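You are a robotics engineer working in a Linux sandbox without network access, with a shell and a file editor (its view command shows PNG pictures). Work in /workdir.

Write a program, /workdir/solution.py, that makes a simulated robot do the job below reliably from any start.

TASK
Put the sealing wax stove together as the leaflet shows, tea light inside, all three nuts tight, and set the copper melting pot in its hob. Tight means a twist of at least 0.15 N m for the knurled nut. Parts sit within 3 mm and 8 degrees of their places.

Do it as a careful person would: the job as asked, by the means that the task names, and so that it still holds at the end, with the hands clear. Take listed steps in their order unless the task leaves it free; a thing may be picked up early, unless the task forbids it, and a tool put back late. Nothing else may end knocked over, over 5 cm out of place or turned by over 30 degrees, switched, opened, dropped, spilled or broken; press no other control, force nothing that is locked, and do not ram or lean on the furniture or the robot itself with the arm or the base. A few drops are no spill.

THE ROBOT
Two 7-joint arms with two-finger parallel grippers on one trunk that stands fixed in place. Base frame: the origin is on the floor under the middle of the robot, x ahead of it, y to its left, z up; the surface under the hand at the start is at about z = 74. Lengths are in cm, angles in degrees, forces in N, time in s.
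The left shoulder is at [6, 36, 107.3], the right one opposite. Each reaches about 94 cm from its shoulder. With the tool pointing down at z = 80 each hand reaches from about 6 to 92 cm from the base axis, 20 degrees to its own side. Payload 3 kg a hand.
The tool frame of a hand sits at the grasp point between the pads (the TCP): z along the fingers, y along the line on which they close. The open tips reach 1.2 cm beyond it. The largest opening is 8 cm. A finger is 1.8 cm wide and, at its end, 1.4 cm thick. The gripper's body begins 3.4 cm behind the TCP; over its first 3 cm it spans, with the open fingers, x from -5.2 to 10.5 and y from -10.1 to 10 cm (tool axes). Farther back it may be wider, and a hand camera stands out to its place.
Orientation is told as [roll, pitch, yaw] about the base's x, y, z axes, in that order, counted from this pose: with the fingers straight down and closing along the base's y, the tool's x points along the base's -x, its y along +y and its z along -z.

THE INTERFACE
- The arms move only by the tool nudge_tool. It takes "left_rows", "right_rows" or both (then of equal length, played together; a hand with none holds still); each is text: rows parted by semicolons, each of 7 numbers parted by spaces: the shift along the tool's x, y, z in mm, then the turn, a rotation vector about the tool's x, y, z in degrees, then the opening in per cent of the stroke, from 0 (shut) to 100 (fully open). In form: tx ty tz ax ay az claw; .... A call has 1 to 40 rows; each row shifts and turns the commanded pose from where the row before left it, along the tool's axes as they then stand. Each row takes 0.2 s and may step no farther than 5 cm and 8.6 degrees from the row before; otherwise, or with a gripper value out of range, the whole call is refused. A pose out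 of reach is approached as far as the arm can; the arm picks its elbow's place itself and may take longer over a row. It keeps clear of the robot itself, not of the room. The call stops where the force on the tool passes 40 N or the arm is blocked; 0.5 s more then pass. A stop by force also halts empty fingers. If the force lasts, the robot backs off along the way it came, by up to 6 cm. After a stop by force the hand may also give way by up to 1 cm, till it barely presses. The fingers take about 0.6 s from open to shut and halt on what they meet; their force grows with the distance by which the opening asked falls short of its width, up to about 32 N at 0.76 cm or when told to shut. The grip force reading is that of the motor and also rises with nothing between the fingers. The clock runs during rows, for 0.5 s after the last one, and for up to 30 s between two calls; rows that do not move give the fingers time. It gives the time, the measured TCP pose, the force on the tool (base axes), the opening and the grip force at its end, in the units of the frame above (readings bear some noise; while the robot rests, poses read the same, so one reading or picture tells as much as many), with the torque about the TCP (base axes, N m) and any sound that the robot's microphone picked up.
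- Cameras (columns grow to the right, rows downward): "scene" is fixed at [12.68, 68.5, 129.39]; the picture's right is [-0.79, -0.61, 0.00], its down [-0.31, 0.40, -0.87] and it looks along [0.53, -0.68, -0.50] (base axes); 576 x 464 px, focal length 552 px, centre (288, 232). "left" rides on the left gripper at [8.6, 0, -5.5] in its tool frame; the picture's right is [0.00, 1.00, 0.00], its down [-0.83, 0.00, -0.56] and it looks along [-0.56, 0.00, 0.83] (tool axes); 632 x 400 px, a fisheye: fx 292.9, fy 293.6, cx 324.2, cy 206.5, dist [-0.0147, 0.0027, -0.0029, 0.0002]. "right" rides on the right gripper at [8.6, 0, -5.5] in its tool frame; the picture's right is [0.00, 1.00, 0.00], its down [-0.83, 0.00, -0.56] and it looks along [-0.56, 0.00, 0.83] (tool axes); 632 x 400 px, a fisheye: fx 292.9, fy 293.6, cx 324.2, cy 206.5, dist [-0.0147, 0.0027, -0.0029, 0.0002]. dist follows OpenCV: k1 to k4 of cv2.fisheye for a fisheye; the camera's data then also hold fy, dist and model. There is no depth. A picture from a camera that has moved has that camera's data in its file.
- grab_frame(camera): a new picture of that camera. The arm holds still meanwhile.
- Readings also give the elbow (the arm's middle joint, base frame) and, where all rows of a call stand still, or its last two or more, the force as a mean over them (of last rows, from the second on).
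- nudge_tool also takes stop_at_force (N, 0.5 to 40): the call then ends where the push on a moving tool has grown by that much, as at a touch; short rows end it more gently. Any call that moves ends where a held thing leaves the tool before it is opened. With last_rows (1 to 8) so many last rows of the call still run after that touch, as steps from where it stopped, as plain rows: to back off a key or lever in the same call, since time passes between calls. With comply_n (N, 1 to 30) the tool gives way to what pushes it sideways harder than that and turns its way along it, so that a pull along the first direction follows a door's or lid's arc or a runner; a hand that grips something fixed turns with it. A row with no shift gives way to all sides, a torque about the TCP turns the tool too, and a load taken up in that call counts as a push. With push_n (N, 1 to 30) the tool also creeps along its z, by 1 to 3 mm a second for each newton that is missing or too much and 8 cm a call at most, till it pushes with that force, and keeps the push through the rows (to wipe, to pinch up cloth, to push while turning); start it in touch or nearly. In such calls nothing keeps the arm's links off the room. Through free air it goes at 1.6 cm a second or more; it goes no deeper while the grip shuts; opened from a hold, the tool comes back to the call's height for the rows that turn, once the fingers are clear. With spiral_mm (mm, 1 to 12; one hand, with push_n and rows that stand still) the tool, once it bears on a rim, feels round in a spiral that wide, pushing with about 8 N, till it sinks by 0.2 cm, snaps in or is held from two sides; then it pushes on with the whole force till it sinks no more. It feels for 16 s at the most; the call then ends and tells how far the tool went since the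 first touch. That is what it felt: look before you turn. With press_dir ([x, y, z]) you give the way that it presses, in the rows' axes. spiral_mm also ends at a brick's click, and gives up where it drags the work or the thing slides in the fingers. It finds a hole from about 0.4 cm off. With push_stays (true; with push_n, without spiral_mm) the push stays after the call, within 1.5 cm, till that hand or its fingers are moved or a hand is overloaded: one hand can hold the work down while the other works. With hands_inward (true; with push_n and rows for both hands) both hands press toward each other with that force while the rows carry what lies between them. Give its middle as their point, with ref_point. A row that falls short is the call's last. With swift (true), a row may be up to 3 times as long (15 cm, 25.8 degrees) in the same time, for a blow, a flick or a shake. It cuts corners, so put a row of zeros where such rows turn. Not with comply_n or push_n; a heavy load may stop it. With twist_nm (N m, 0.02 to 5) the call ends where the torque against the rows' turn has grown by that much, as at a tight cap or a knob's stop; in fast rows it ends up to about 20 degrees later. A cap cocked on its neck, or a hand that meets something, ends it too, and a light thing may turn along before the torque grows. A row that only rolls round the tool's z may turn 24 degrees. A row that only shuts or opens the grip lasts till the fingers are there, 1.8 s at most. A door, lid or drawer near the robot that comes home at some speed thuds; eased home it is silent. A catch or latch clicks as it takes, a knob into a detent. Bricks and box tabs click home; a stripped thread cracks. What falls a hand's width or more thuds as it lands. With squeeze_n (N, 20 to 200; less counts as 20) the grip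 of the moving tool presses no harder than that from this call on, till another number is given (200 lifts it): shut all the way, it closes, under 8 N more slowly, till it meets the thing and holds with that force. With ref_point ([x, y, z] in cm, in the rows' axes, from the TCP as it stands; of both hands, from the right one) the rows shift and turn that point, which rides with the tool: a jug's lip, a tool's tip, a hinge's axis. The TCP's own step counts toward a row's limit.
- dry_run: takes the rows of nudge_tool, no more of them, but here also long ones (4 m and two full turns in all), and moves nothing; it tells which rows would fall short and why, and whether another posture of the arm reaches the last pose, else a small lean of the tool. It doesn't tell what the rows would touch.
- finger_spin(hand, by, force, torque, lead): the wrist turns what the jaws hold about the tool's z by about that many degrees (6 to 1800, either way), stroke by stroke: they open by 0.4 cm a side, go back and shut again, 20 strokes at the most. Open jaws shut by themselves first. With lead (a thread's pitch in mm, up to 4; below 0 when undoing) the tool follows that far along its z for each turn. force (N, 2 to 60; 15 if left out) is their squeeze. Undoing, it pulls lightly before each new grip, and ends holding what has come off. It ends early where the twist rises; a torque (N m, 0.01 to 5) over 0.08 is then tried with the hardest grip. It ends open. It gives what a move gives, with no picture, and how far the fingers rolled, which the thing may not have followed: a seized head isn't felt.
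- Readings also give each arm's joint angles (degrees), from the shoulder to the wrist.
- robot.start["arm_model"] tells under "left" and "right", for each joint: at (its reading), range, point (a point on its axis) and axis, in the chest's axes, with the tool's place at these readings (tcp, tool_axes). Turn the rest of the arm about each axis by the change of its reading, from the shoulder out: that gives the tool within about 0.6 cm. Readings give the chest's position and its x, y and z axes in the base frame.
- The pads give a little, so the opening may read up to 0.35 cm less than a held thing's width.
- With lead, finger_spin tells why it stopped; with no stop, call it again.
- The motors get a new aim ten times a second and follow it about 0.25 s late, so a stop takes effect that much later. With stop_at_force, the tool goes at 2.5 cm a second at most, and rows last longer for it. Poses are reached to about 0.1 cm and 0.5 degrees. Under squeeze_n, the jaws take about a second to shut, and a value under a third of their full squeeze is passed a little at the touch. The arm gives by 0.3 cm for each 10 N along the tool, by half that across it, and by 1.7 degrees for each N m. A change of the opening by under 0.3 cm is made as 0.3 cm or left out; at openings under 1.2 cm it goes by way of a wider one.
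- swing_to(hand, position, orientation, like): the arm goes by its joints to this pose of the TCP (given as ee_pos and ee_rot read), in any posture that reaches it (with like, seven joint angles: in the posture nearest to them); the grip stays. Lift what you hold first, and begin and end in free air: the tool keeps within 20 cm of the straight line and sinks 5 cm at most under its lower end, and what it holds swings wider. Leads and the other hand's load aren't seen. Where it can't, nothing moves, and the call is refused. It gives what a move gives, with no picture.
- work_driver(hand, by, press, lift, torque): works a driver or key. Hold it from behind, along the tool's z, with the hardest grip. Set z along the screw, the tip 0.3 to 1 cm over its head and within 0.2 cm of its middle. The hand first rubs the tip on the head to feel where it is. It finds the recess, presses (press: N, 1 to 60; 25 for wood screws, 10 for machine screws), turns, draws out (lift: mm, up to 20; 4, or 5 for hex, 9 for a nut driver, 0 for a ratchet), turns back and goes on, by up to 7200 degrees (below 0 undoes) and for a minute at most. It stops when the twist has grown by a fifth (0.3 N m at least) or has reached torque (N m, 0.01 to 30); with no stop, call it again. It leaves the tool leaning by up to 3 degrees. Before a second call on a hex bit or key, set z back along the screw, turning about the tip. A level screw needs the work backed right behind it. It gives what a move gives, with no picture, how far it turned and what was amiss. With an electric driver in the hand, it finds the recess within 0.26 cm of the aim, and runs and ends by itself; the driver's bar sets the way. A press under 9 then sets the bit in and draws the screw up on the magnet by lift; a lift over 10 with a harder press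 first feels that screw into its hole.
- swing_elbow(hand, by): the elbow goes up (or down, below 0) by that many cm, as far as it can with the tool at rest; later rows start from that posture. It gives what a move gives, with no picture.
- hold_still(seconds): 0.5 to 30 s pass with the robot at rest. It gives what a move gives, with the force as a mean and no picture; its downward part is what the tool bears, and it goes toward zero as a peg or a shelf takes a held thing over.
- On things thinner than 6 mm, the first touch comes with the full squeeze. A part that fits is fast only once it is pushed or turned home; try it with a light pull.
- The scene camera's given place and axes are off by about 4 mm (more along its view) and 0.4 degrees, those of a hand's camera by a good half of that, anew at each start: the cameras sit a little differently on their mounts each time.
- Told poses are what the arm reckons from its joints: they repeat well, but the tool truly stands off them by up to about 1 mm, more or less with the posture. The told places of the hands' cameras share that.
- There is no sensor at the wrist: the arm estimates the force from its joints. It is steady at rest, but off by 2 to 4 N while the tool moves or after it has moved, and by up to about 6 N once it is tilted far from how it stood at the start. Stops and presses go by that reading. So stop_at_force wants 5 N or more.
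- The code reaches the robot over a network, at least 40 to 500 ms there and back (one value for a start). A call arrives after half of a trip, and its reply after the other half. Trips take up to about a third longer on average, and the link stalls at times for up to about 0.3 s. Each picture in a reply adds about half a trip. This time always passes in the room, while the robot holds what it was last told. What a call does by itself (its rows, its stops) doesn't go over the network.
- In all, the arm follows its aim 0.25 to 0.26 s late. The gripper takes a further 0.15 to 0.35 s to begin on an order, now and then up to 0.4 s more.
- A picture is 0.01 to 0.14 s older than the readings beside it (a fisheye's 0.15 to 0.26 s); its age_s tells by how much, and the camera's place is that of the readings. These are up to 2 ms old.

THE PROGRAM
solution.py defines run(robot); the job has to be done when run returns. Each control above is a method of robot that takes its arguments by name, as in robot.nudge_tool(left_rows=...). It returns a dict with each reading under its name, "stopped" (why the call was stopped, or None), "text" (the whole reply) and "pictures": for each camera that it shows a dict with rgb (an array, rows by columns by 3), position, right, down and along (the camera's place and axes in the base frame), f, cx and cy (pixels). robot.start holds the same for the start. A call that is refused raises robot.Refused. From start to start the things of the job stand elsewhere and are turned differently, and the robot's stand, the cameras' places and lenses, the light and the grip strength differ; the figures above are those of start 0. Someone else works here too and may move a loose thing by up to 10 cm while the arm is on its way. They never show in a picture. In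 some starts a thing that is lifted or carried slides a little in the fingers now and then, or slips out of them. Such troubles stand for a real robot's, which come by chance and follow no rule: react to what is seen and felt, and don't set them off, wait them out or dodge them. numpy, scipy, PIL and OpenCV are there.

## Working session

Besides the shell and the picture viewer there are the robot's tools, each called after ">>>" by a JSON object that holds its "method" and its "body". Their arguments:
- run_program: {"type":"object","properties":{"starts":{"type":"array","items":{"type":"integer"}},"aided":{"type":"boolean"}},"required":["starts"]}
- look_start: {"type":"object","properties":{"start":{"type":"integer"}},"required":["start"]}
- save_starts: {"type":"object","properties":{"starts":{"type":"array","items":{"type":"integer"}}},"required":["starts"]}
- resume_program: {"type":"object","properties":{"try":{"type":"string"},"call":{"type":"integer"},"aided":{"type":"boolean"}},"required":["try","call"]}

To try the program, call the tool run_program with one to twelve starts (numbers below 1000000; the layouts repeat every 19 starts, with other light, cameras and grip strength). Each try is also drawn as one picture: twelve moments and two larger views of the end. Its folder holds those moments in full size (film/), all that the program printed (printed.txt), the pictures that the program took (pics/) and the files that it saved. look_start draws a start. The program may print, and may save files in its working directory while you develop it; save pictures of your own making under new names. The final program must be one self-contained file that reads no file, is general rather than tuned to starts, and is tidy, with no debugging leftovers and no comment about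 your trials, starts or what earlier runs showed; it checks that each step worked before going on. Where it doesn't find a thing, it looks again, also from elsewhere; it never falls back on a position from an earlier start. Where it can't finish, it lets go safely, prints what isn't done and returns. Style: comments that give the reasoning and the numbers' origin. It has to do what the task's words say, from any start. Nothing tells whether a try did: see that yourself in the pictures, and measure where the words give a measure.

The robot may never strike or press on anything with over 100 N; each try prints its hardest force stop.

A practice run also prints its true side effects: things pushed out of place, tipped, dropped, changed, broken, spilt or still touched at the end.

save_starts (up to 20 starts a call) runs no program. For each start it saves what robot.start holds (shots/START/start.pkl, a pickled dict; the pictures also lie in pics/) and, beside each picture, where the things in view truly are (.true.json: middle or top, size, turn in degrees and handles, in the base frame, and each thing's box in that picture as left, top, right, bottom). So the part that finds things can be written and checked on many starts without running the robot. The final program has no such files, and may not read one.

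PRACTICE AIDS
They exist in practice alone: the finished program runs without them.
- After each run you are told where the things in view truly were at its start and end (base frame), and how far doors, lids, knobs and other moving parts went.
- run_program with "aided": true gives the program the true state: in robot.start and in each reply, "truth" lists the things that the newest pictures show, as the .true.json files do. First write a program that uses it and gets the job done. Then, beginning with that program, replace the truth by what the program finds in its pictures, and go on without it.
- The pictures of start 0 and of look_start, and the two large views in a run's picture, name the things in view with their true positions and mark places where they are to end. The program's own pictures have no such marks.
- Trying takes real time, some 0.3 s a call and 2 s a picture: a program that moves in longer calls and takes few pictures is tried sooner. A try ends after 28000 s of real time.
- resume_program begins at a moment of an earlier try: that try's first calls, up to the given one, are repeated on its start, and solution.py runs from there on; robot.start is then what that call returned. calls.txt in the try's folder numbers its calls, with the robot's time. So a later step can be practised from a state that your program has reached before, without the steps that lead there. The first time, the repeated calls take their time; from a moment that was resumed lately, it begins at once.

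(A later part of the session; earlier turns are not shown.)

```bash
cd /workdir && cat build.sh && wc -l src/*.py dev/hook.py && cat src/a_head.py src/b_vision.py
```

```text
#!/bin/sh
cd /workdir; cat src/a_head.py src/b_vision.py src/c_arm.py src/d_plan.py src/e_job.py > core.py
if [ "$1" = final ]; then cp core.py solution.py; else cat core.py dev/hook.py > solution.py; fi
python -m py_compile solution.py; wc -l core.py
   77 src/a_head.py
  415 src/b_vision.py
  152 src/c_arm.py
   94 src/d_plan.py
  563 src/e_job.py
   77 dev/hook.py
 1378 total
"""Builds the sealing wax stove: base, tea light, three pillars, hob plate, three nuts, pot.

Every part is a set of coaxial or parallel drums. The hand cameras find the parts by their
colour and then fit the drums' outlines to the edges in the pictures, which gives places to
about half a millimetre. The same fit watches a part while it is held and checks it once it
is seated. Lengths are in cm, angles in degrees, forces in N, all in the robot's base frame.
"""
from collections import namedtuple

import cv2
import numpy as np
from scipy.ndimage import gaussian_filter1d, maximum_filter
from scipy.spatial.transform import Rotation

UP = np.array([0.0, 0.0, 1.0])
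TABLE = 74.0                # given with the task
BOARD = TABLE + 0.9         # top of the pine work board


class Mishap(Exception):
    """A step did not come off; it may be tried again after a new look."""


class GiveUp(Exception):
    """A step has failed too often."""


# ---------------------------------------------------------------- geometry

def unit(v):
    return v / np.maximum(np.linalg.norm(v, axis=-1, keepdims=True), 1e-9)


def heading(angle):
    """Level unit vector(s) at this angle from the base's x."""
    a = np.radians(angle)
    return np.stack([np.cos(a), np.sin(a), np.zeros_like(a)], -1)


def bearing(v):
    return np.degrees(np.arctan2(v[1], v[0]))


def span(a, b):
    """Distance in plan view."""
    return np.hypot(a[..., 0] - b[..., 0], a[..., 1] - b[..., 1])


def at_height(p, z):
    return np.array([p[0], p[1], z], float)


def nearest(angle, wanted, period=360):
    """The angle, give or take whole periods, that lies nearest to the wanted one."""
    return angle + period * np.round((wanted - angle) / period)


def rotation(vector):
    """Matrix of a rotation vector in radians."""
    return Rotation.from_rotvec(vector).as_matrix()


def about_z(angle):
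    return rotation(np.radians(angle) * UP)


FINGERS_DOWN = np.diag([-1.0, 1.0, -1.0])


def tool_axes(rpy):
    """Columns are the tool's axes, for roll, pitch and yaw as the robot tells them."""
    return Rotation.from_euler("xyz", rpy, degrees=True).as_matrix() @ FINGERS_DOWN


def tool_angles(axes):
    return Rotation.from_matrix(axes @ FINGERS_DOWN).as_euler("xyz", degrees=True)


# ---------------------------------------------------------------- the parts

# Sizes were measured on the parts. A part's origin is the middle of its underside.
Drum = namedtuple("Drum", "stuff r z0 z1 x y", defaults=(0.0, 0.0))
Hole = namedtuple("Hole", "stuff r z x y", defaults=(0.0, 0.0))

STUDS = 4.6 * heading(np.array([0.0, 120.0, 240.0]))
DECK, RECESS, HOB, STUD_TIP = 2.2, 1.7, 7.2, 8.35       # heights over the base's underside
DRUMS = {
    "base": [Drum("walnut", 6.6, 0, DECK)] + [Drum("brass", 0.28, DECK, STUD_TIP, *s[:2]) for s in STUDS],
    "tea light": [Drum("wax", 1.85, 0, 1.53)],
    "pillar": [Drum("brass", 0.68, 0, 4.6)],
    "plate": [Drum("iron", 5.9, 0, 0.4)],
    "nut": [Drum("brass", 1.18, 0.4, 1.4), Drum("brass", 0.675, 0, 0.4)],
    "pot": [Drum("copper", 2.06, 0.8, 2.6), Drum("copper", 1.575, 0, 0.8)],
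}
HOLES = {
    "pillar": [Hole("brass", 0.32, 4.6), Hole("brass", 0.32, 0)],
    "plate": [Hole("iron", 1.68, 0.4)] + [Hole("any", 0.36, 0.4, *s[:2]) for s in STUDS],
    "nut": [Hole("brass", 0.28, 1.4), Hole("brass", 0.28, 0)],
    "pot": [Hole("lip", 2.0, 2.6)],
}


class Part:
    """A thing of the job and where it is."""

    def __init__(self, kind, pos, axes=np.eye(3), drums=None, holes=None):
        self.kind, self.pos, self.axes = kind, np.array(pos, float), np.array(axes)
        self.drums = DRUMS[kind] if drums is None else drums
        self.holes = HOLES.get(kind, []) if holes is None else holes
        self.radius = max(d.r for d in self.drums)
        self.height = max(d.z1 for d in self.drums)
        self.support = 0.0      # share of its outline that the last fit found in the pictures

    def placed(self, pos, axes):
        return Part(self.kind, pos, axes, self.drums, self.holes)

    def point(self, local):
        return self.pos + np.asarray(local, float) @ self.axes.T

    def local(self, points):
        return (points - self.pos) @ self.axes

    def within(self, origin, axes):
        """The same part, told in another frame."""
        return self.placed((self.pos - origin) @ axes, axes.T @ self.axes)

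    def carried(self, origin, axes):
        """The inverse of within."""
        return self.placed(origin + axes @ self.pos, axes @ self.axes)

    @property
    def middle(self):
        return self.point(UP * self.height / 2)

    @property
    def tilt(self):
        return np.degrees(np.arccos(np.clip(self.axes[2, 2], -1, 1)))

    @property
    def yaw(self):
        return bearing(self.axes[:, 0])

    def columns(self):
        """Upright columns (x, y, top, radius) that enclose the part."""
        lean = np.sin(np.radians(self.tilt))
        return [(*(self.point((d.x, d.y, z)) + UP * d.r * lean), d.r)
                for d in self.drums for z in np.linspace(d.z1, d.z0, 1 if self.tilt < 10 else 4)]

    def fills(self, views):
        """How well the colour inside its outline fits its material."""
        drum = self.drums[0]
        points = self.point(0.6 * drum.r * heading(np.arange(0.0, 360.0, 30.0)) + UP * drum.z1)
        return plan_view(views, drum.stuff, points).mean()

    def outline(self, eye):
        """The edges seen from the eye: points, tangents, outward directions and materials."""
        eye = self.local(eye)
        spacing = np.linalg.norm(eye) / 120      # about 2.5 pixels
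        pieces = []

        def rim(shape, z):
            ring = heading(np.linspace(0, 360, int(np.clip(6.28 * shape.r / spacing, 14, 120)), endpoint=False))
            return (shape.x, shape.y, z) + shape.r * ring, np.cross(UP, ring), ring

        def add(owner, stuff, points, along, out):
            seen = ~self.hides(eye, points, owner, stuff)
            pieces.append((points[seen], along[seen], out[seen], np.full(seen.sum(), stuff, object)))

        for drum in self.drums:
            for z, side in ((drum.z0, -1), (drum.z1, 1)):
                points, along, ring = rim(drum, z)
                wall_seen = np.sum((eye - points) * ring, 1) > 0
                face_seen = side * (eye[2] - z) > 0
                keep = wall_seen != face_seen
                if drum.stuff == "wax":                     # its cup mirrors what is around it
                    keep = np.full(len(points), side > 0 and face_seen)
                elif drum.stuff in ("walnut", "iron"):      # their lower edges drown in shadow
                    keep &= side > 0
                out = np.where((wall_seen & (not face_seen))[:, None], side * UP, ring)
                add(drum, drum.stuff, points[keep], along[keep], out[keep])
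            to_eye = (eye - (drum.x, drum.y, 0)) * (1, 1, 0)
            if drum.stuff in ("brass", "copper") and np.linalg.norm(to_eye) > 1.2 * drum.r:
                graze = np.degrees(np.arccos(drum.r / np.linalg.norm(to_eye)))
                length = (drum.z1 - drum.z0) * np.linalg.norm(to_eye) / np.linalg.norm(eye)
                z = np.linspace(drum.z0, drum.z1, int(length / spacing) + 2)[1:-1, None]
                for out in heading(bearing(to_eye) + np.array([graze, -graze])):
                    add(drum, drum.stuff, (drum.x, drum.y, 0) + drum.r * out + z * UP, 0 * z + UP, 0 * z + out)
        for hole in self.holes:
            if (eye[2] - hole.z) * (1 if hole.z > 0 else -1) > 0.3 * np.linalg.norm(eye):
                points, along, ring = rim(hole, hole.z)
                keep = (np.sum((eye - points) * ring, 1) > 0) | (hole.r < 1)
                add(None, hole.stuff, points[keep], along[keep], -ring[keep])
        points, along, out, stuff = (np.concatenate(column) for column in zip(*pieces))
        return self.point(points), along @ self.axes.T, out @ self.axes.T, stuff

    def hides(self, eye, points, owner, stuff):
        """Whether another drum covers these points, or backs them with the same material."""
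        hidden = np.zeros(len(points), bool)
        ray = points - eye
        for drum in self.drums:
            if drum is owner:
                continue
            start = eye[:2] - (drum.x, drum.y)
            a = np.sum(ray[:, :2] ** 2, 1) + 1e-9
            mid = -(ray[:, :2] @ start) / a
            half = np.sqrt(np.maximum(mid ** 2 - (start @ start - drum.r ** 2) / a, 0))
            faces = (np.array([drum.z0, drum.z1]) - eye[2]) / (ray[:, 2:] + 1e-9)
            enter, leave = np.maximum(mid - half, faces.min(1)), np.minimum(mid + half, faces.max(1))
            hidden |= (enter < leave) & ((enter < 0.995) | (owner is not None and drum.stuff == stuff))
        return hidden


# ---------------------------------------------------------------- pictures

LENS = np.array([8.6, 0.0, -5.5])       # a hand camera's place in the tool frame, as given
_cos, _sin = np.cos(np.radians(34.29)), np.sin(np.radians(34.29))
LENS_AXES = np.array([[0, 1, 0], [-_cos, 0, -_sin], [-_sin, 0, _cos]]).T

# Colours are taken relative to the pine board's, which removes a camera's cast and gain.
# Each material has a mix of red, green and blue that falls when its outline is crossed outward.
SIGNALS = {"brass": (0.5, 0.5, -1.0), "copper": (1.0, -0.5, -0.5), "wax": (0.0, 0.3, 0.5),
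           "walnut": (0.0, -0.5, -0.5), "iron": (-1.0, 0.0, 0.0), "lip": (0.0, 1.0, 0.0), "any": (0.0, 0.0, 0.0)}


def ramp(value, none, full):
    return np.clip((value - none) / (full - none), 0, 1)


class Camera:
    """What has been learnt about one hand camera: its true seat and the board's colour in it."""

    def __init__(self):
        self.error = np.zeros(6)        # shift and rotation vector, in the tool frame
        self.pine = None


class View:
    """A picture with the pose of the hand that took it."""

    def __init__(self, picture, camera, tcp, axes, opening):
        self.lens, self.camera, self.tcp, self.axes, self.opening = picture, camera, tcp, axes, opening
        self.cover = []                 # parts known to be in the way
        self.image = picture["rgb"].astype(np.float32)
        if camera.pine is None:         # the board fills most of the place in front of the robot
            place = np.stack(np.meshgrid(np.arange(62.0, 82), np.arange(-25.0, 25), [BOARD]), -1).reshape(-1, 3)
            camera.pine = np.median(self.sample(self.image, self.project(place[self.sees(place)])), 0)
        self.image /= camera.pine
        self.maps = {}

    @property
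    def eye(self):
        return self.tcp + self.axes @ (LENS + self.camera.error[:3])

    def project(self, points):
        c = (points - self.eye) @ (self.axes @ rotation(self.camera.error[3:]) @ LENS_AXES)
        r = np.hypot(c[..., 0], c[..., 1]) + 1e-9
        t = np.arctan2(r, c[..., 2])
        bent = t * np.polyval([*self.lens["dist"][::-1], 1.0], t * t) / r
        return np.stack([self.lens["cx"] + self.lens["f"] * bent * c[..., 0],
                         self.lens["cy"] + self.lens["fy"] * bent * c[..., 1]], -1)

    def sees(self, points):
        """Whether points lie in the lit part of the fisheye picture, and not behind the hand."""
        u, v = np.moveaxis(self.project(points), -1, 0)
        seen = (v > 3) & (v < 352) & (np.hypot(u - self.lens["cx"], v - self.lens["cy"]) < 295)
        ray = (points - self.tcp) @ self.axes - LENS + 1e-9
        for box in finger_boxes(self.opening):
            ends = (box - LENS) / ray[..., None, :]
            enter, leave = ends.min(-2).max(-1), ends.max(-2).min(-1)
            seen &= (enter > leave) | (enter > 0.99)
        for part in self.cover:
            hidden = part.hides(part.local(self.eye), part.local(points).reshape(-1, 3), None, None)
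            seen &= ~hidden.reshape(seen.shape)
        return seen

    @staticmethod
    def sample(image, uv):
        flat = uv.reshape(len(uv), -1, 2).astype(np.float32)
        values = cv2.remap(image, flat, None, cv2.INTER_LINEAR, borderMode=cv2.BORDER_REPLICATE)
        return values.reshape(uv.shape[:-1] + image.shape[2:])

    def likeness(self, stuff):
        """From 0 to 1, how well each pixel's colour fits a material.

        Relative to the board, green/red and blue/red are 0.8 and 0.25 for brass, 0.2 to 0.5 and
        0.2 for copper, 0.8 and 0.8 for walnut, 1.15 and 1.6 for the plate, 1.14 and 1.43 for
        wax, 1.25 and 1.6 for the table. Plate, table and wax differ in red: 0.3, 0.6, 1.15.
        """
        if not self.maps:
            red, green, blue = cv2.split(cv2.GaussianBlur(self.image, (0, 0), 1.0) + 0.01)
            green, blue = green / red, blue / red
            self.maps = {
                "pine": ramp(blue, 0.7, 0.85) * ramp(blue, 1.35, 1.2) * ramp(green, 0.88, 0.94),
                "brass": ramp(blue, 0.8, 0.45) * ramp(green, 0.55, 0.68),
                "copper": ramp(blue, 0.9, 0.6) * ramp(green, 0.75, 0.6),
                "walnut": ramp(blue, 0.4, 0.6) * ramp(green, 0.97, 0.88) * ramp(red, 0.9, 0.7),
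                "iron": ramp(blue, 1.15, 1.35) * ramp(red, 0.6, 0.4),
                "wax": ramp(blue, 1.1, 1.25) * ramp(green, 1.24, 1.18) * ramp(red, 0.5, 0.7),
            }
        return self.maps[stuff]

    def edges(self, uv, normal, stuff, reach):
        """Looks along each normal for the steepest edge; gives its offset and whether there is one."""
        t = np.arange(-reach - 1, reach + 1.01, 0.5)
        side = normal[:, None, ::-1] * (1, -1)
        line = uv[:, None] + t[:, None] * normal[:, None]
        colour = sum(self.sample(self.image, line + k * side) for k in (-1, 0, 1)) / 3
        change = -2 * gaussian_filter1d(colour, 1.6, axis=1, order=1, mode="nearest")
        fall = np.einsum("ntc,nc->nt", change, np.array([SIGNALS[s] for s in stuff]))
        steep = np.linalg.norm(change, axis=2) / np.sqrt(3)
        fall = np.where((stuff == "any")[:, None], steep, np.sqrt(steep * np.maximum(fall, 0)))
        i = (fall * (1 - 0.4 * (t / (reach + 1)) ** 2))[:, 2:-2].argmax(1) + 2
        before, peak, after = (fall[np.arange(len(uv)), i + k] for k in (-1, 0, 1))
        offset = t[i] + np.clip(0.25 * (before - after) / np.minimum(before - 2 * peak + after, -1e-6), -0.5, 0.5)
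        return offset, (peak > np.where(stuff == "wax", 0.045, 0.025)) & (np.abs(offset) < reach)


def finger_boxes(opening):
    """The two fingers as boxes in the tool frame: tips 1.4 thick, shanks wider and farther out."""
    gap = opening / 2
    right = [np.array([(-0.95, gap, -0.7), (0.95, gap + 1.45, 1.25)]),
             np.array([(-1.15, gap + 0.4, -3.4), (1.15, gap + 2.8, -0.7)])]
    return right + [np.sort(box * (1, -1, 1), axis=0) for box in right]


# Expected errors (cm and radians) of a first guess; they say what a fit may change.
FLAT = np.array([2, 2, 1e-3, 1e-4, 1e-4, 0.3])          # stands on a known surface
LOOSE = np.array([2, 2, 1, 0.4, 0.4, 0.3])
SEATING = np.array([0.4] * 3 + [0.005] * 3)            # a camera on its mount, as given


def fit(guess, views, doubt, reaches=(9, 6, 4, 3, 2, 2), frame=np.eye(3), calibrate=False):
    """Moves a part till its outline lies on the edges in the pictures.

    Each round looks for edges within a reach of so many pixels and takes a robust Gauss-Newton
    step. With calibrate, the seat of the views' camera is solved for along with the part.
    """
    part, moved, camera = guess.placed(guess.pos, guess.axes), np.zeros(6), views[0].camera
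    for reach in reaches:
        slopes, offsets, shares, middle = [], [], [], part.middle
        for view in views:
            points, along, out, stuff = part.outline(view.eye)
            seen = view.sees(points)
            if seen.sum() < 8:
                continue
            points, along, out, stuff = points[seen], along[seen], out[seen], stuff[seen]
            uv = view.project(points)
            shift = np.stack([view.project(points + 1e-3 * e) - uv for e in np.eye(3)], -1) / 1e-3
            normal = unit(np.einsum("nij,nj->ni", shift, along))[:, ::-1] * (1, -1)
            slope = np.einsum("ni,nij->nj", normal, shift)
            outward = np.where(np.sum(slope * out, 1) < 0, -1.0, 1.0)[:, None]
            offset, found = view.edges(uv, normal * outward, stuff, reach)
            slope = slope * outward
            slopes.append(np.hstack([slope @ frame, np.cross(points - middle, slope) @ frame,
                                     -slope @ view.axes, -np.cross(points - view.eye, slope) @ view.axes])[found])
            offsets.append(offset[found])
            shares.append((np.sum(found & (np.abs(offset) < 1.2)), len(offset)))
        if not shares:
            part.support = 0.0
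            break
        size = 12 if calibrate else 6
        slope, offset = np.vstack(slopes)[:, :size], np.concatenate(offsets)
        prior, so_far = np.r_[doubt, SEATING][:size] ** -2.0, np.r_[moved, camera.error][:size]
        step = np.zeros(size)
        for scale in (reach, reach / 2, reach / 4):
            weighted = slope.T / (1 + ((offset - slope @ step) / scale) ** 2)
            step = np.linalg.solve(weighted @ slope + np.diag(prior), weighted @ offset - prior * so_far)
        moved += step[:6]
        turn = rotation(frame @ step[3:6])
        part = part.placed(middle + frame @ step[:3] + turn @ (part.pos - middle), turn @ part.axes)
        part.support = np.sum(shares, 0)[0] / (np.sum(shares, 0)[1] + 5)
        if calibrate:
            camera.error = camera.error + step[6:]
    return part


def plan_view(views, stuff, cells):
    """How well the material's colour fits at each cell, as a mean of the views that see it."""
    seen = np.array([view.sees(cells) for view in views])
    values = np.array([view.sample(view.likeness(stuff), view.project(cells)) for view in views])
    return ((seen * values).sum(0) / np.maximum(seen.sum(0), min(2, len(views)))).astype(np.float32)


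CELL = 0.25


def cells_around(centre, half_x, half_y, z):
    x, y = np.arange(-half_x, half_x, CELL) + centre[0], np.arange(-half_y, half_y, CELL) + centre[1]
    return np.stack(np.meshgrid(x, y, [z], indexing="ij"), -1)[:, :, 0]


def disc(radius):
    return cv2.getStructuringElement(cv2.MORPH_ELLIPSE, (2 * int(radius / CELL) + 1,) * 2)


class Board:
    """The work board, 29 by 74, in coordinates across (away from the robot) and along (leftward)."""

    def __init__(self, views):
        cells = cells_around((72, -3), 24, 58, BOARD)
        pine = cv2.morphologyEx((plan_view(views, "pine", cells) > 0.45).astype(np.uint8), cv2.MORPH_OPEN, disc(0.75))
        count, labels, stats, _ = cv2.connectedComponentsWithStats(pine)
        if count < 2 or stats[1:, cv2.CC_STAT_AREA].max() * CELL ** 2 < 1000:
            raise Mishap("the work board is not to be seen")
        top = cells[labels == 1 + stats[1:, cv2.CC_STAT_AREA].argmax()][:, :2].astype(np.float32)
        centre, _, angle = cv2.minAreaRect(top)
        self.centre, self.axes = at_height(centre, 0), about_z(nearest(angle, 0, 90))

    def local(self, points):
        return np.moveaxis((points - self.centre) @ self.axes, -1, 0)[:2]

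    def point(self, across, along):
        return self.centre + np.stack(np.broadcast_arrays(across, along, BOARD), -1) @ self.axes.T

    def inset(self, points):
        """How far inside the board's edges the points lie."""
        across, along = self.local(points)
        return np.minimum(14.5 - np.abs(across), 37.0 - np.abs(along))

    def near(self, points):
        """Whether the points are on the board or on the bare table around it."""
        across, along = self.local(points)
        return (across > -20) & (across < 16.5) & (np.abs(along) < 47)

    def floor(self, points):
        """The height that the hand must stay over. The leaflet slopes up just behind the board."""
        across, along = self.local(points)
        height = np.where(self.inset(points) > -0.3, BOARD, TABLE)
        height = np.maximum(height, TABLE + 1.4 * (across - 15.5))
        return np.where(np.abs(along) > 52, TABLE + 15, height)      # the wall, and other work


# For each kind: its material, the height at which to look for it and the radius it fills there.
PATCHES = {"base": ("walnut", BOARD + DECK, 5.5), "plate": ("iron", BOARD + 1.5, 5.0),
           "hob": ("iron", BOARD + HOB, 5.0), "tea light": ("wax", BOARD + 1.4, 1.3),
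           "pot": ("copper", BOARD + 1.6, 1.5),
           "nut": ("brass", BOARD + 0.5, 0.75), "pillar": ("brass", BOARD + 0.5, 0.45)}


def patches(views, kind, centre, half_x, half_y):
    """Places where all views that see them show the kind's colour, the likeliest first."""
    stuff, z, radius = PATCHES[kind]
    cells = cells_around(centre, half_x, half_y, z)
    kernel = disc(radius).astype(np.float32)
    score = cv2.filter2D(plan_view(views, stuff, cells), -1, kernel / kernel.sum(), borderType=cv2.BORDER_CONSTANT)
    score = cv2.GaussianBlur(score, (0, 0), 1.5)
    peaks = (score > 0.3) & (score == maximum_filter(score, len(kernel) + 4))
    return cells[peaks][np.argsort(-score[peaks])]


def with_yaw(part, views):
    """Turns the base or the plate so that its studs or holes lie where the pictures show them."""
    angles = np.arange(0.0, 360.0, 2.0)
    score = np.zeros(len(angles))
    for view in views:
        if part.kind != "plate":
            points = part.pos + 4.6 * heading(angles)[:, None] + np.linspace(DECK + 0.5, STUD_TIP, 12)[:, None] * UP
            value = view.sample(view.likeness("brass"), view.project(points)).mean(1)
        else:
            points = part.pos + np.linspace(4.45, 4.75, 3)[:, None] * heading(angles)[:, None] + 0.4 * UP
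            value = np.log(view.sample(view.image, view.project(points)).mean((1, 2)) + 0.02)
            value = np.abs(value - gaussian_filter1d(value, 8, mode="wrap"))
        score += gaussian_filter1d(value * view.sees(points[:, -1]), 1.5, mode="wrap")
    return part.placed(part.pos, about_z(angles[score.reshape(3, -1).sum(0).argmax()]))


def lying(kind, middle, tilt, toward):
    """A part with this middle whose axis leans so far toward a bearing."""
    axes = rotation(np.radians(tilt) * heading(toward + 90.0))
    return Part(kind, middle - axes[:, 2] * Part(kind, middle).height / 2, axes)


def recognise(views, kind, place):
    """The pose of a part of this kind near the place that fits the pictures best."""
    if kind in ("base", "plate"):
        found = []
        for z in (BOARD, BOARD + 1.4)[:1 + (kind == "plate")]:      # the plate's two bars are 1.4 high
            rim = fit(Part(kind, at_height(place, z), drums=DRUMS[kind][:1], holes=[]), views, FLAT, (14, 9, 5))
            found.append(fit(with_yaw(Part(kind, rim.pos), views), views, LOOSE, (5, 4, 3, 2, 2)))
        return max(found, key=lambda p: p.support)
    half = Part(kind, place).height / 2
    standing = max((fit(Part(kind, at_height(place, z)), views, FLAT) for z in (BOARD, TABLE)), key=lambda p: p.support)
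    if standing.support > 0.8:
        return standing
    if kind == "pillar":
        guesses = [lying(kind, at_height(place, BOARD + 0.4), 90, a) for a in range(0, 180, 30)]
    else:       # propped on the board's edge, or upside down
        guesses = [lying(kind, at_height(place, BOARD + half - 0.4), 35, a) for a in range(0, 360, 90)]
        guesses.append(lying(kind, at_height(place, BOARD + half), 180, 0))
    other = max((fit(g, views, LOOSE, (9, 7, 5, 4, 3, 2, 2)) for g in guesses), key=lambda p: p.support)
    return other if other.support > standing.support + 0.1 else standing
```

```bash
cd /workdir && cat src/c_arm.py src/d_plan.py
```

```text
# ---------------------------------------------------------------- the arms

STROKE = 8.0                # largest opening
TRAVEL = 91.0               # TCP height at which a held pillar clears the stove with its nuts


class Arm:
    """One arm. All moves start from the measured pose, so a stop needs no bookkeeping."""

    def __init__(self, robot, side, readings):
        self.robot, self.side, self.readings = robot, side, readings
        self.sign = 1 if side == "left" else -1
        self.shoulder = np.array([6.0, 36.0 * self.sign, 107.3])
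        self.home = np.array([56.0, 38.0 * self.sign, 102.0])
        self.claw = 100.0
        self.camera = Camera()

    def reading(self, name):
        return np.array(self.readings[f"{self.side}_{name}"], float)

    @property
    def pos(self):
        return self.reading("ee_pos")

    @property
    def rpy(self):
        return self.unwound(self.pos, self.reading("ee_rot"))

    @property
    def axes(self):
        return tool_axes(self.reading("ee_rot"))

    @property
    def opening(self):
        return float(self.reading("opening"))

    def mid_yaw(self, p):
        """Middle of the last joint's range, which runs from -209 to 119 from the arm's plane."""
        return bearing(p - self.shoulder) - 45 * self.sign

    def unwound(self, p, rpy):
        return np.array([rpy[0], rpy[1], nearest(rpy[2], self.mid_yaw(p))])

    def slack(self, p, rpy):
        """By how much the pose lies within reach.

        In the arm's model the last joint's axis passes 8.8 beside the wrist, 20.7 behind the
        TCP, and the stretched arm holds the wrist 71.9 from the shoulder.
        """
        if abs(self.unwound(p, rpy)[2] - self.mid_yaw(p)) > 145:
            return -1.0
        z = tool_axes(rpy)[:, 2]
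        d = p - 20.7 * z - self.shoulder
        return 71.9 - np.hypot(d @ z, np.linalg.norm(d - (d @ z) * z) - 8.8)

    def send(self, rows, **options):
        """Plays rows of shift (cm), turn and opening; tells whether the call was stopped."""
        for first in range(0, len(rows), 40):
            text = "; ".join(
                " ".join(f"{v:.3f}" for v in (*(10 * np.array(row[:3])), *row[3:]))
                for row in rows[first:first + 40])
            reply = self.robot.nudge_tool(**{f"{self.side}_rows": text}, **options)
            self.readings.update(reply)
            if reply["stopped"]:
                if "left the tool" in reply["stopped"]:
                    raise Mishap("the part slipped out of the fingers")
                return True
        return False

    def rest(self, rows=1):
        return [[0, 0, 0, 0, 0, 0, self.claw]] * rows

    def rows_along(self, waypoints, step):
        """Rows for straight legs that start and end gently."""
        rows, p, rpy = [], self.pos, self.rpy
        for goal, goal_rpy in waypoints:
            goal_rpy = self.unwound(goal, goal_rpy)
            size = max(np.linalg.norm(goal - p) / step, np.linalg.norm(goal_rpy - rpy) / 8.0)
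            shares = np.ones(int(np.ceil(size)) + 1) if size > 1 else np.ones(1)
            shares[[0, -1]] = 0.5
            start, start_rpy = p, rpy
            for share in np.cumsum(shares) / shares.sum():
                q, q_rpy = start + share * (goal - start), start_rpy + share * (goal_rpy - start_rpy)
                axes = tool_axes(rpy)
                turn = Rotation.from_matrix(axes.T @ tool_axes(q_rpy)).as_rotvec(degrees=True)
                rows.append([*(axes.T @ (q - p)), *turn, self.claw])
                p, rpy = q, q_rpy
        return rows

    def move(self, p, rpy=None, via=(), step=4.0, exact=False):
        """Goes through free air. An exact move takes out what the servos leave over."""
        rpy = self.rpy if rpy is None else rpy
        for _ in range(3):
            if self.send(self.rows_along([*via, (p, rpy)], step) + self.rest()):
                raise Mishap("the hand met something on its way")
            via, miss = (), np.linalg.norm(self.pos - p)
            if miss < (0.035 if exact else 0.4):
                return
        if miss > 0.4:
            raise Mishap("the hand did not get to its place")

    def travel(self, p, rpy, height=TRAVEL, exact=False):
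        """Goes up, across and down."""
        via = []
        if self.pos[2] < height - 0.5:
            via.append((at_height(self.pos, height), self.rpy))
        if p[2] < height - 0.5:
            via.append((at_height(p, height), rpy))
        self.move(p, rpy, via, exact=exact)

    def feel(self, p, rpy=None, step=0.5, force=6.0):
        """Goes slowly toward p; tells whether it met something first."""
        rpy = self.rpy if rpy is None else rpy
        return self.send(self.rows_along([(p, rpy)], step), stop_at_force=force)

    def roll(self, angle, row=23.0, **options):
        """Turns the hand about its fingers' axis, clockwise from above."""
        count = int(abs(angle) / row) + 1
        return self.send([[0, 0, 0, 0, 0, angle / count, self.claw]] * count, **options)

    def torque(self):
        """The torque on the resting tool about the vertical."""
        self.readings.update(self.robot.hold_still(seconds=0.5))
        return self.reading("torque")[2]

    def open(self, width):
        self.claw = min(100.0, 100.0 * width / STROKE)
        self.send(self.rest())

    def shut(self, squeeze=200):
        self.claw = 0.0
        self.send(self.rest(), squeeze_n=squeeze)

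    def look(self):
        picture = self.robot.grab_frame(camera=self.side)["pictures"][self.side]
        return View(picture, self.camera, self.pos, self.axes, self.opening)

    def viewpoint(self, target, yaw, distance, angle=30.0):
        """A pose whose camera sees the target from this far, so many degrees off the fingers' way.

        The hand leans no more than its reach asks for.
        """
        ray = np.array([-np.sin(np.radians(angle)), 0.0, np.cos(np.radians(angle))])
        for pitch in (0, -8, -16, -24):
            rpy = np.array([0.0, pitch, yaw])
            p = target - tool_axes(rpy) @ (LENS + distance * ray)
            p[2] = max(p[2], 87.0)      # the fingertips stay over the stove
            if self.slack(p, rpy) > 1.0:
                return p, rpy
        return None


# ---------------------------------------------------------------- keeping the hand clear

# The hand behind its fingers, as boxes in the tool frame: the span given with the task, cut
# down to what the other hand's camera shows of it.
HAND = [np.array(box) for box in (
    ((-2.1, -10.1, -5.0), (2.1, 10.1, -3.4)),       # the body's lower edge
    ((-3.2, -10.4, -11.0), (3.2, 10.4, -5.0)),      # the body
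    ((-5.2, -2.0, -8.0), (-3.2, 2.0, -4.7)),        # a block on its far side
    ((3.2, -1.0, -9.0), (6.5, 1.0, -5.7)),          # the camera's stalk
    ((6.5, -2.2, -8.0), (10.7, 2.2, -3.8)),         # the camera
    ((-5.5, -5.5, -25.0), (5.5, 5.5, -11.0)))]      # the wrist


def skin(boxes, spacing):
    """Points spread over the boxes' faces."""
    points = []
    for low, high in boxes:
        lines = [np.linspace(a, b, int((b - a) / spacing) + 2) for a, b in zip(low, high)]
        grid = np.stack(np.meshgrid(*lines), -1).reshape(-1, 3)
        points.append(grid[((grid == low) | (grid == high)).any(1)])
    return np.vstack(points)


HAND_SKIN = np.vstack([skin(HAND[:-1], 1.0), skin(HAND[-1:], 2.5)])


def hand_points(tcp, rpy, opening):
    return tcp + np.vstack([skin(finger_boxes(opening), 0.6), HAND_SKIN]) @ tool_axes(rpy).T


def gap_to(points, columns):
    """The least distance of the points from the columns. What clears them may come straight down."""
    columns = np.array(columns)
    points = points[points[:, 2] < columns[:, 2].max() + 2, None]
    if not len(points):
        return 2.0
    return min(2.0, np.maximum(span(points, columns) - columns[:, 3], points[..., 2] - columns[:, 2]).min())


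def righted(held):
    """Tool axes, near yaw 0, in which a held part stands upright."""
    return Rotation.align_vectors([UP], [FINGERS_DOWN @ held.axes[:, 2]])[0].as_matrix() @ FINGERS_DOWN


def tool_for(held, pos, yaw):
    """The tool's pose that stands a held part on pos."""
    axes = about_z(yaw) @ righted(held)
    return pos - axes @ held.pos, tool_angles(axes)


# How each kind is taken: the point between the pads (in the part's frame) and how far beyond
# the TCP it lies, the opening before and the reading after the grip, the squeeze, and the
# pitches with which it can go straight on to the stove.
Grip = namedtuple("Grip", "point depth opening width squeeze pitches")
GRIPS = {
    # By the top of a stud, jaws along the radius, so that the pads' length bears its weight.
    "base": Grip((4.6, 0, 6.9), 0.6, 2.8, 0.56, 200, ()),
    # High and gently, for the thin cup. The lean takes the hand's body past the two far studs.
    "tea light": Grip((0, 0, 1.25), 0.85, 5.8, 3.68, 20, (-6,)),
    "pillar": Grip((0, 0, 4.0), 0.6, 3.6, 1.3, 200, (0, -8, -16)),
    # One finger in the middle hole, the other on the rim between two stud holes.
    "plate": Grip(3.66 * heading(60.0) + 0.2 * UP, 0.7, 5.85, 4.35, 200, (0,)),
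    "nut": Grip((0, 0, 0.9), 0.75, 4.4, 2.38, 200, (0, -8, -16)),
    # High, so that the fingertips end over the plate and beside the nuts.
    "pot": Grip((0, 0, 2.1), 0.75, 6.2, 4.1, 200, (0, -8)),
}
ANY_PITCH = (0, -8, 8, -16, 16, -24, 24, 32, 40, 48)    # beyond -24 the camera would touch down

Grasp = namedtuple("Grasp", "tcp rpy opening cost")


def grasp_poses(part, pitches):
    """The gripped point with each orientation in which the jaws would close squarely on it."""
    grip = GRIPS[part.kind]
    if part.kind in ("base", "plate"):
        for third in (0, 120, 240):
            point = part.point(about_z(third) @ grip.point)
            for turn in (90, -90) + (70, 110, -70, -110) * (part.kind == "base"):
                for pitch in pitches:
                    yield point, np.array([0, pitch, bearing(point - part.pos) + turn])
        return
    level = part.tilt < 8
    for yaw in np.arange(0, 360, 15) if level else bearing(part.axes[:, 2]) + np.array([0, 180]):
        for pitch in pitches:
            yield part.point(grip.point), np.array([0, pitch, yaw])


def hand_gaps(points, tcp, yaws):
    """For each yaw, how far the points keep from an upright hand with its TCP here."""
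    local = np.einsum("ni,kij->knj", points - tcp, np.array([tool_axes((0, 0, yaw)) for yaw in yaws]))
    boxes = HAND + finger_boxes(GRIPS["nut"].opening)
    return np.min([np.maximum(low - local, local - high).max(-1).min(-1) for low, high in boxes], 0)
```

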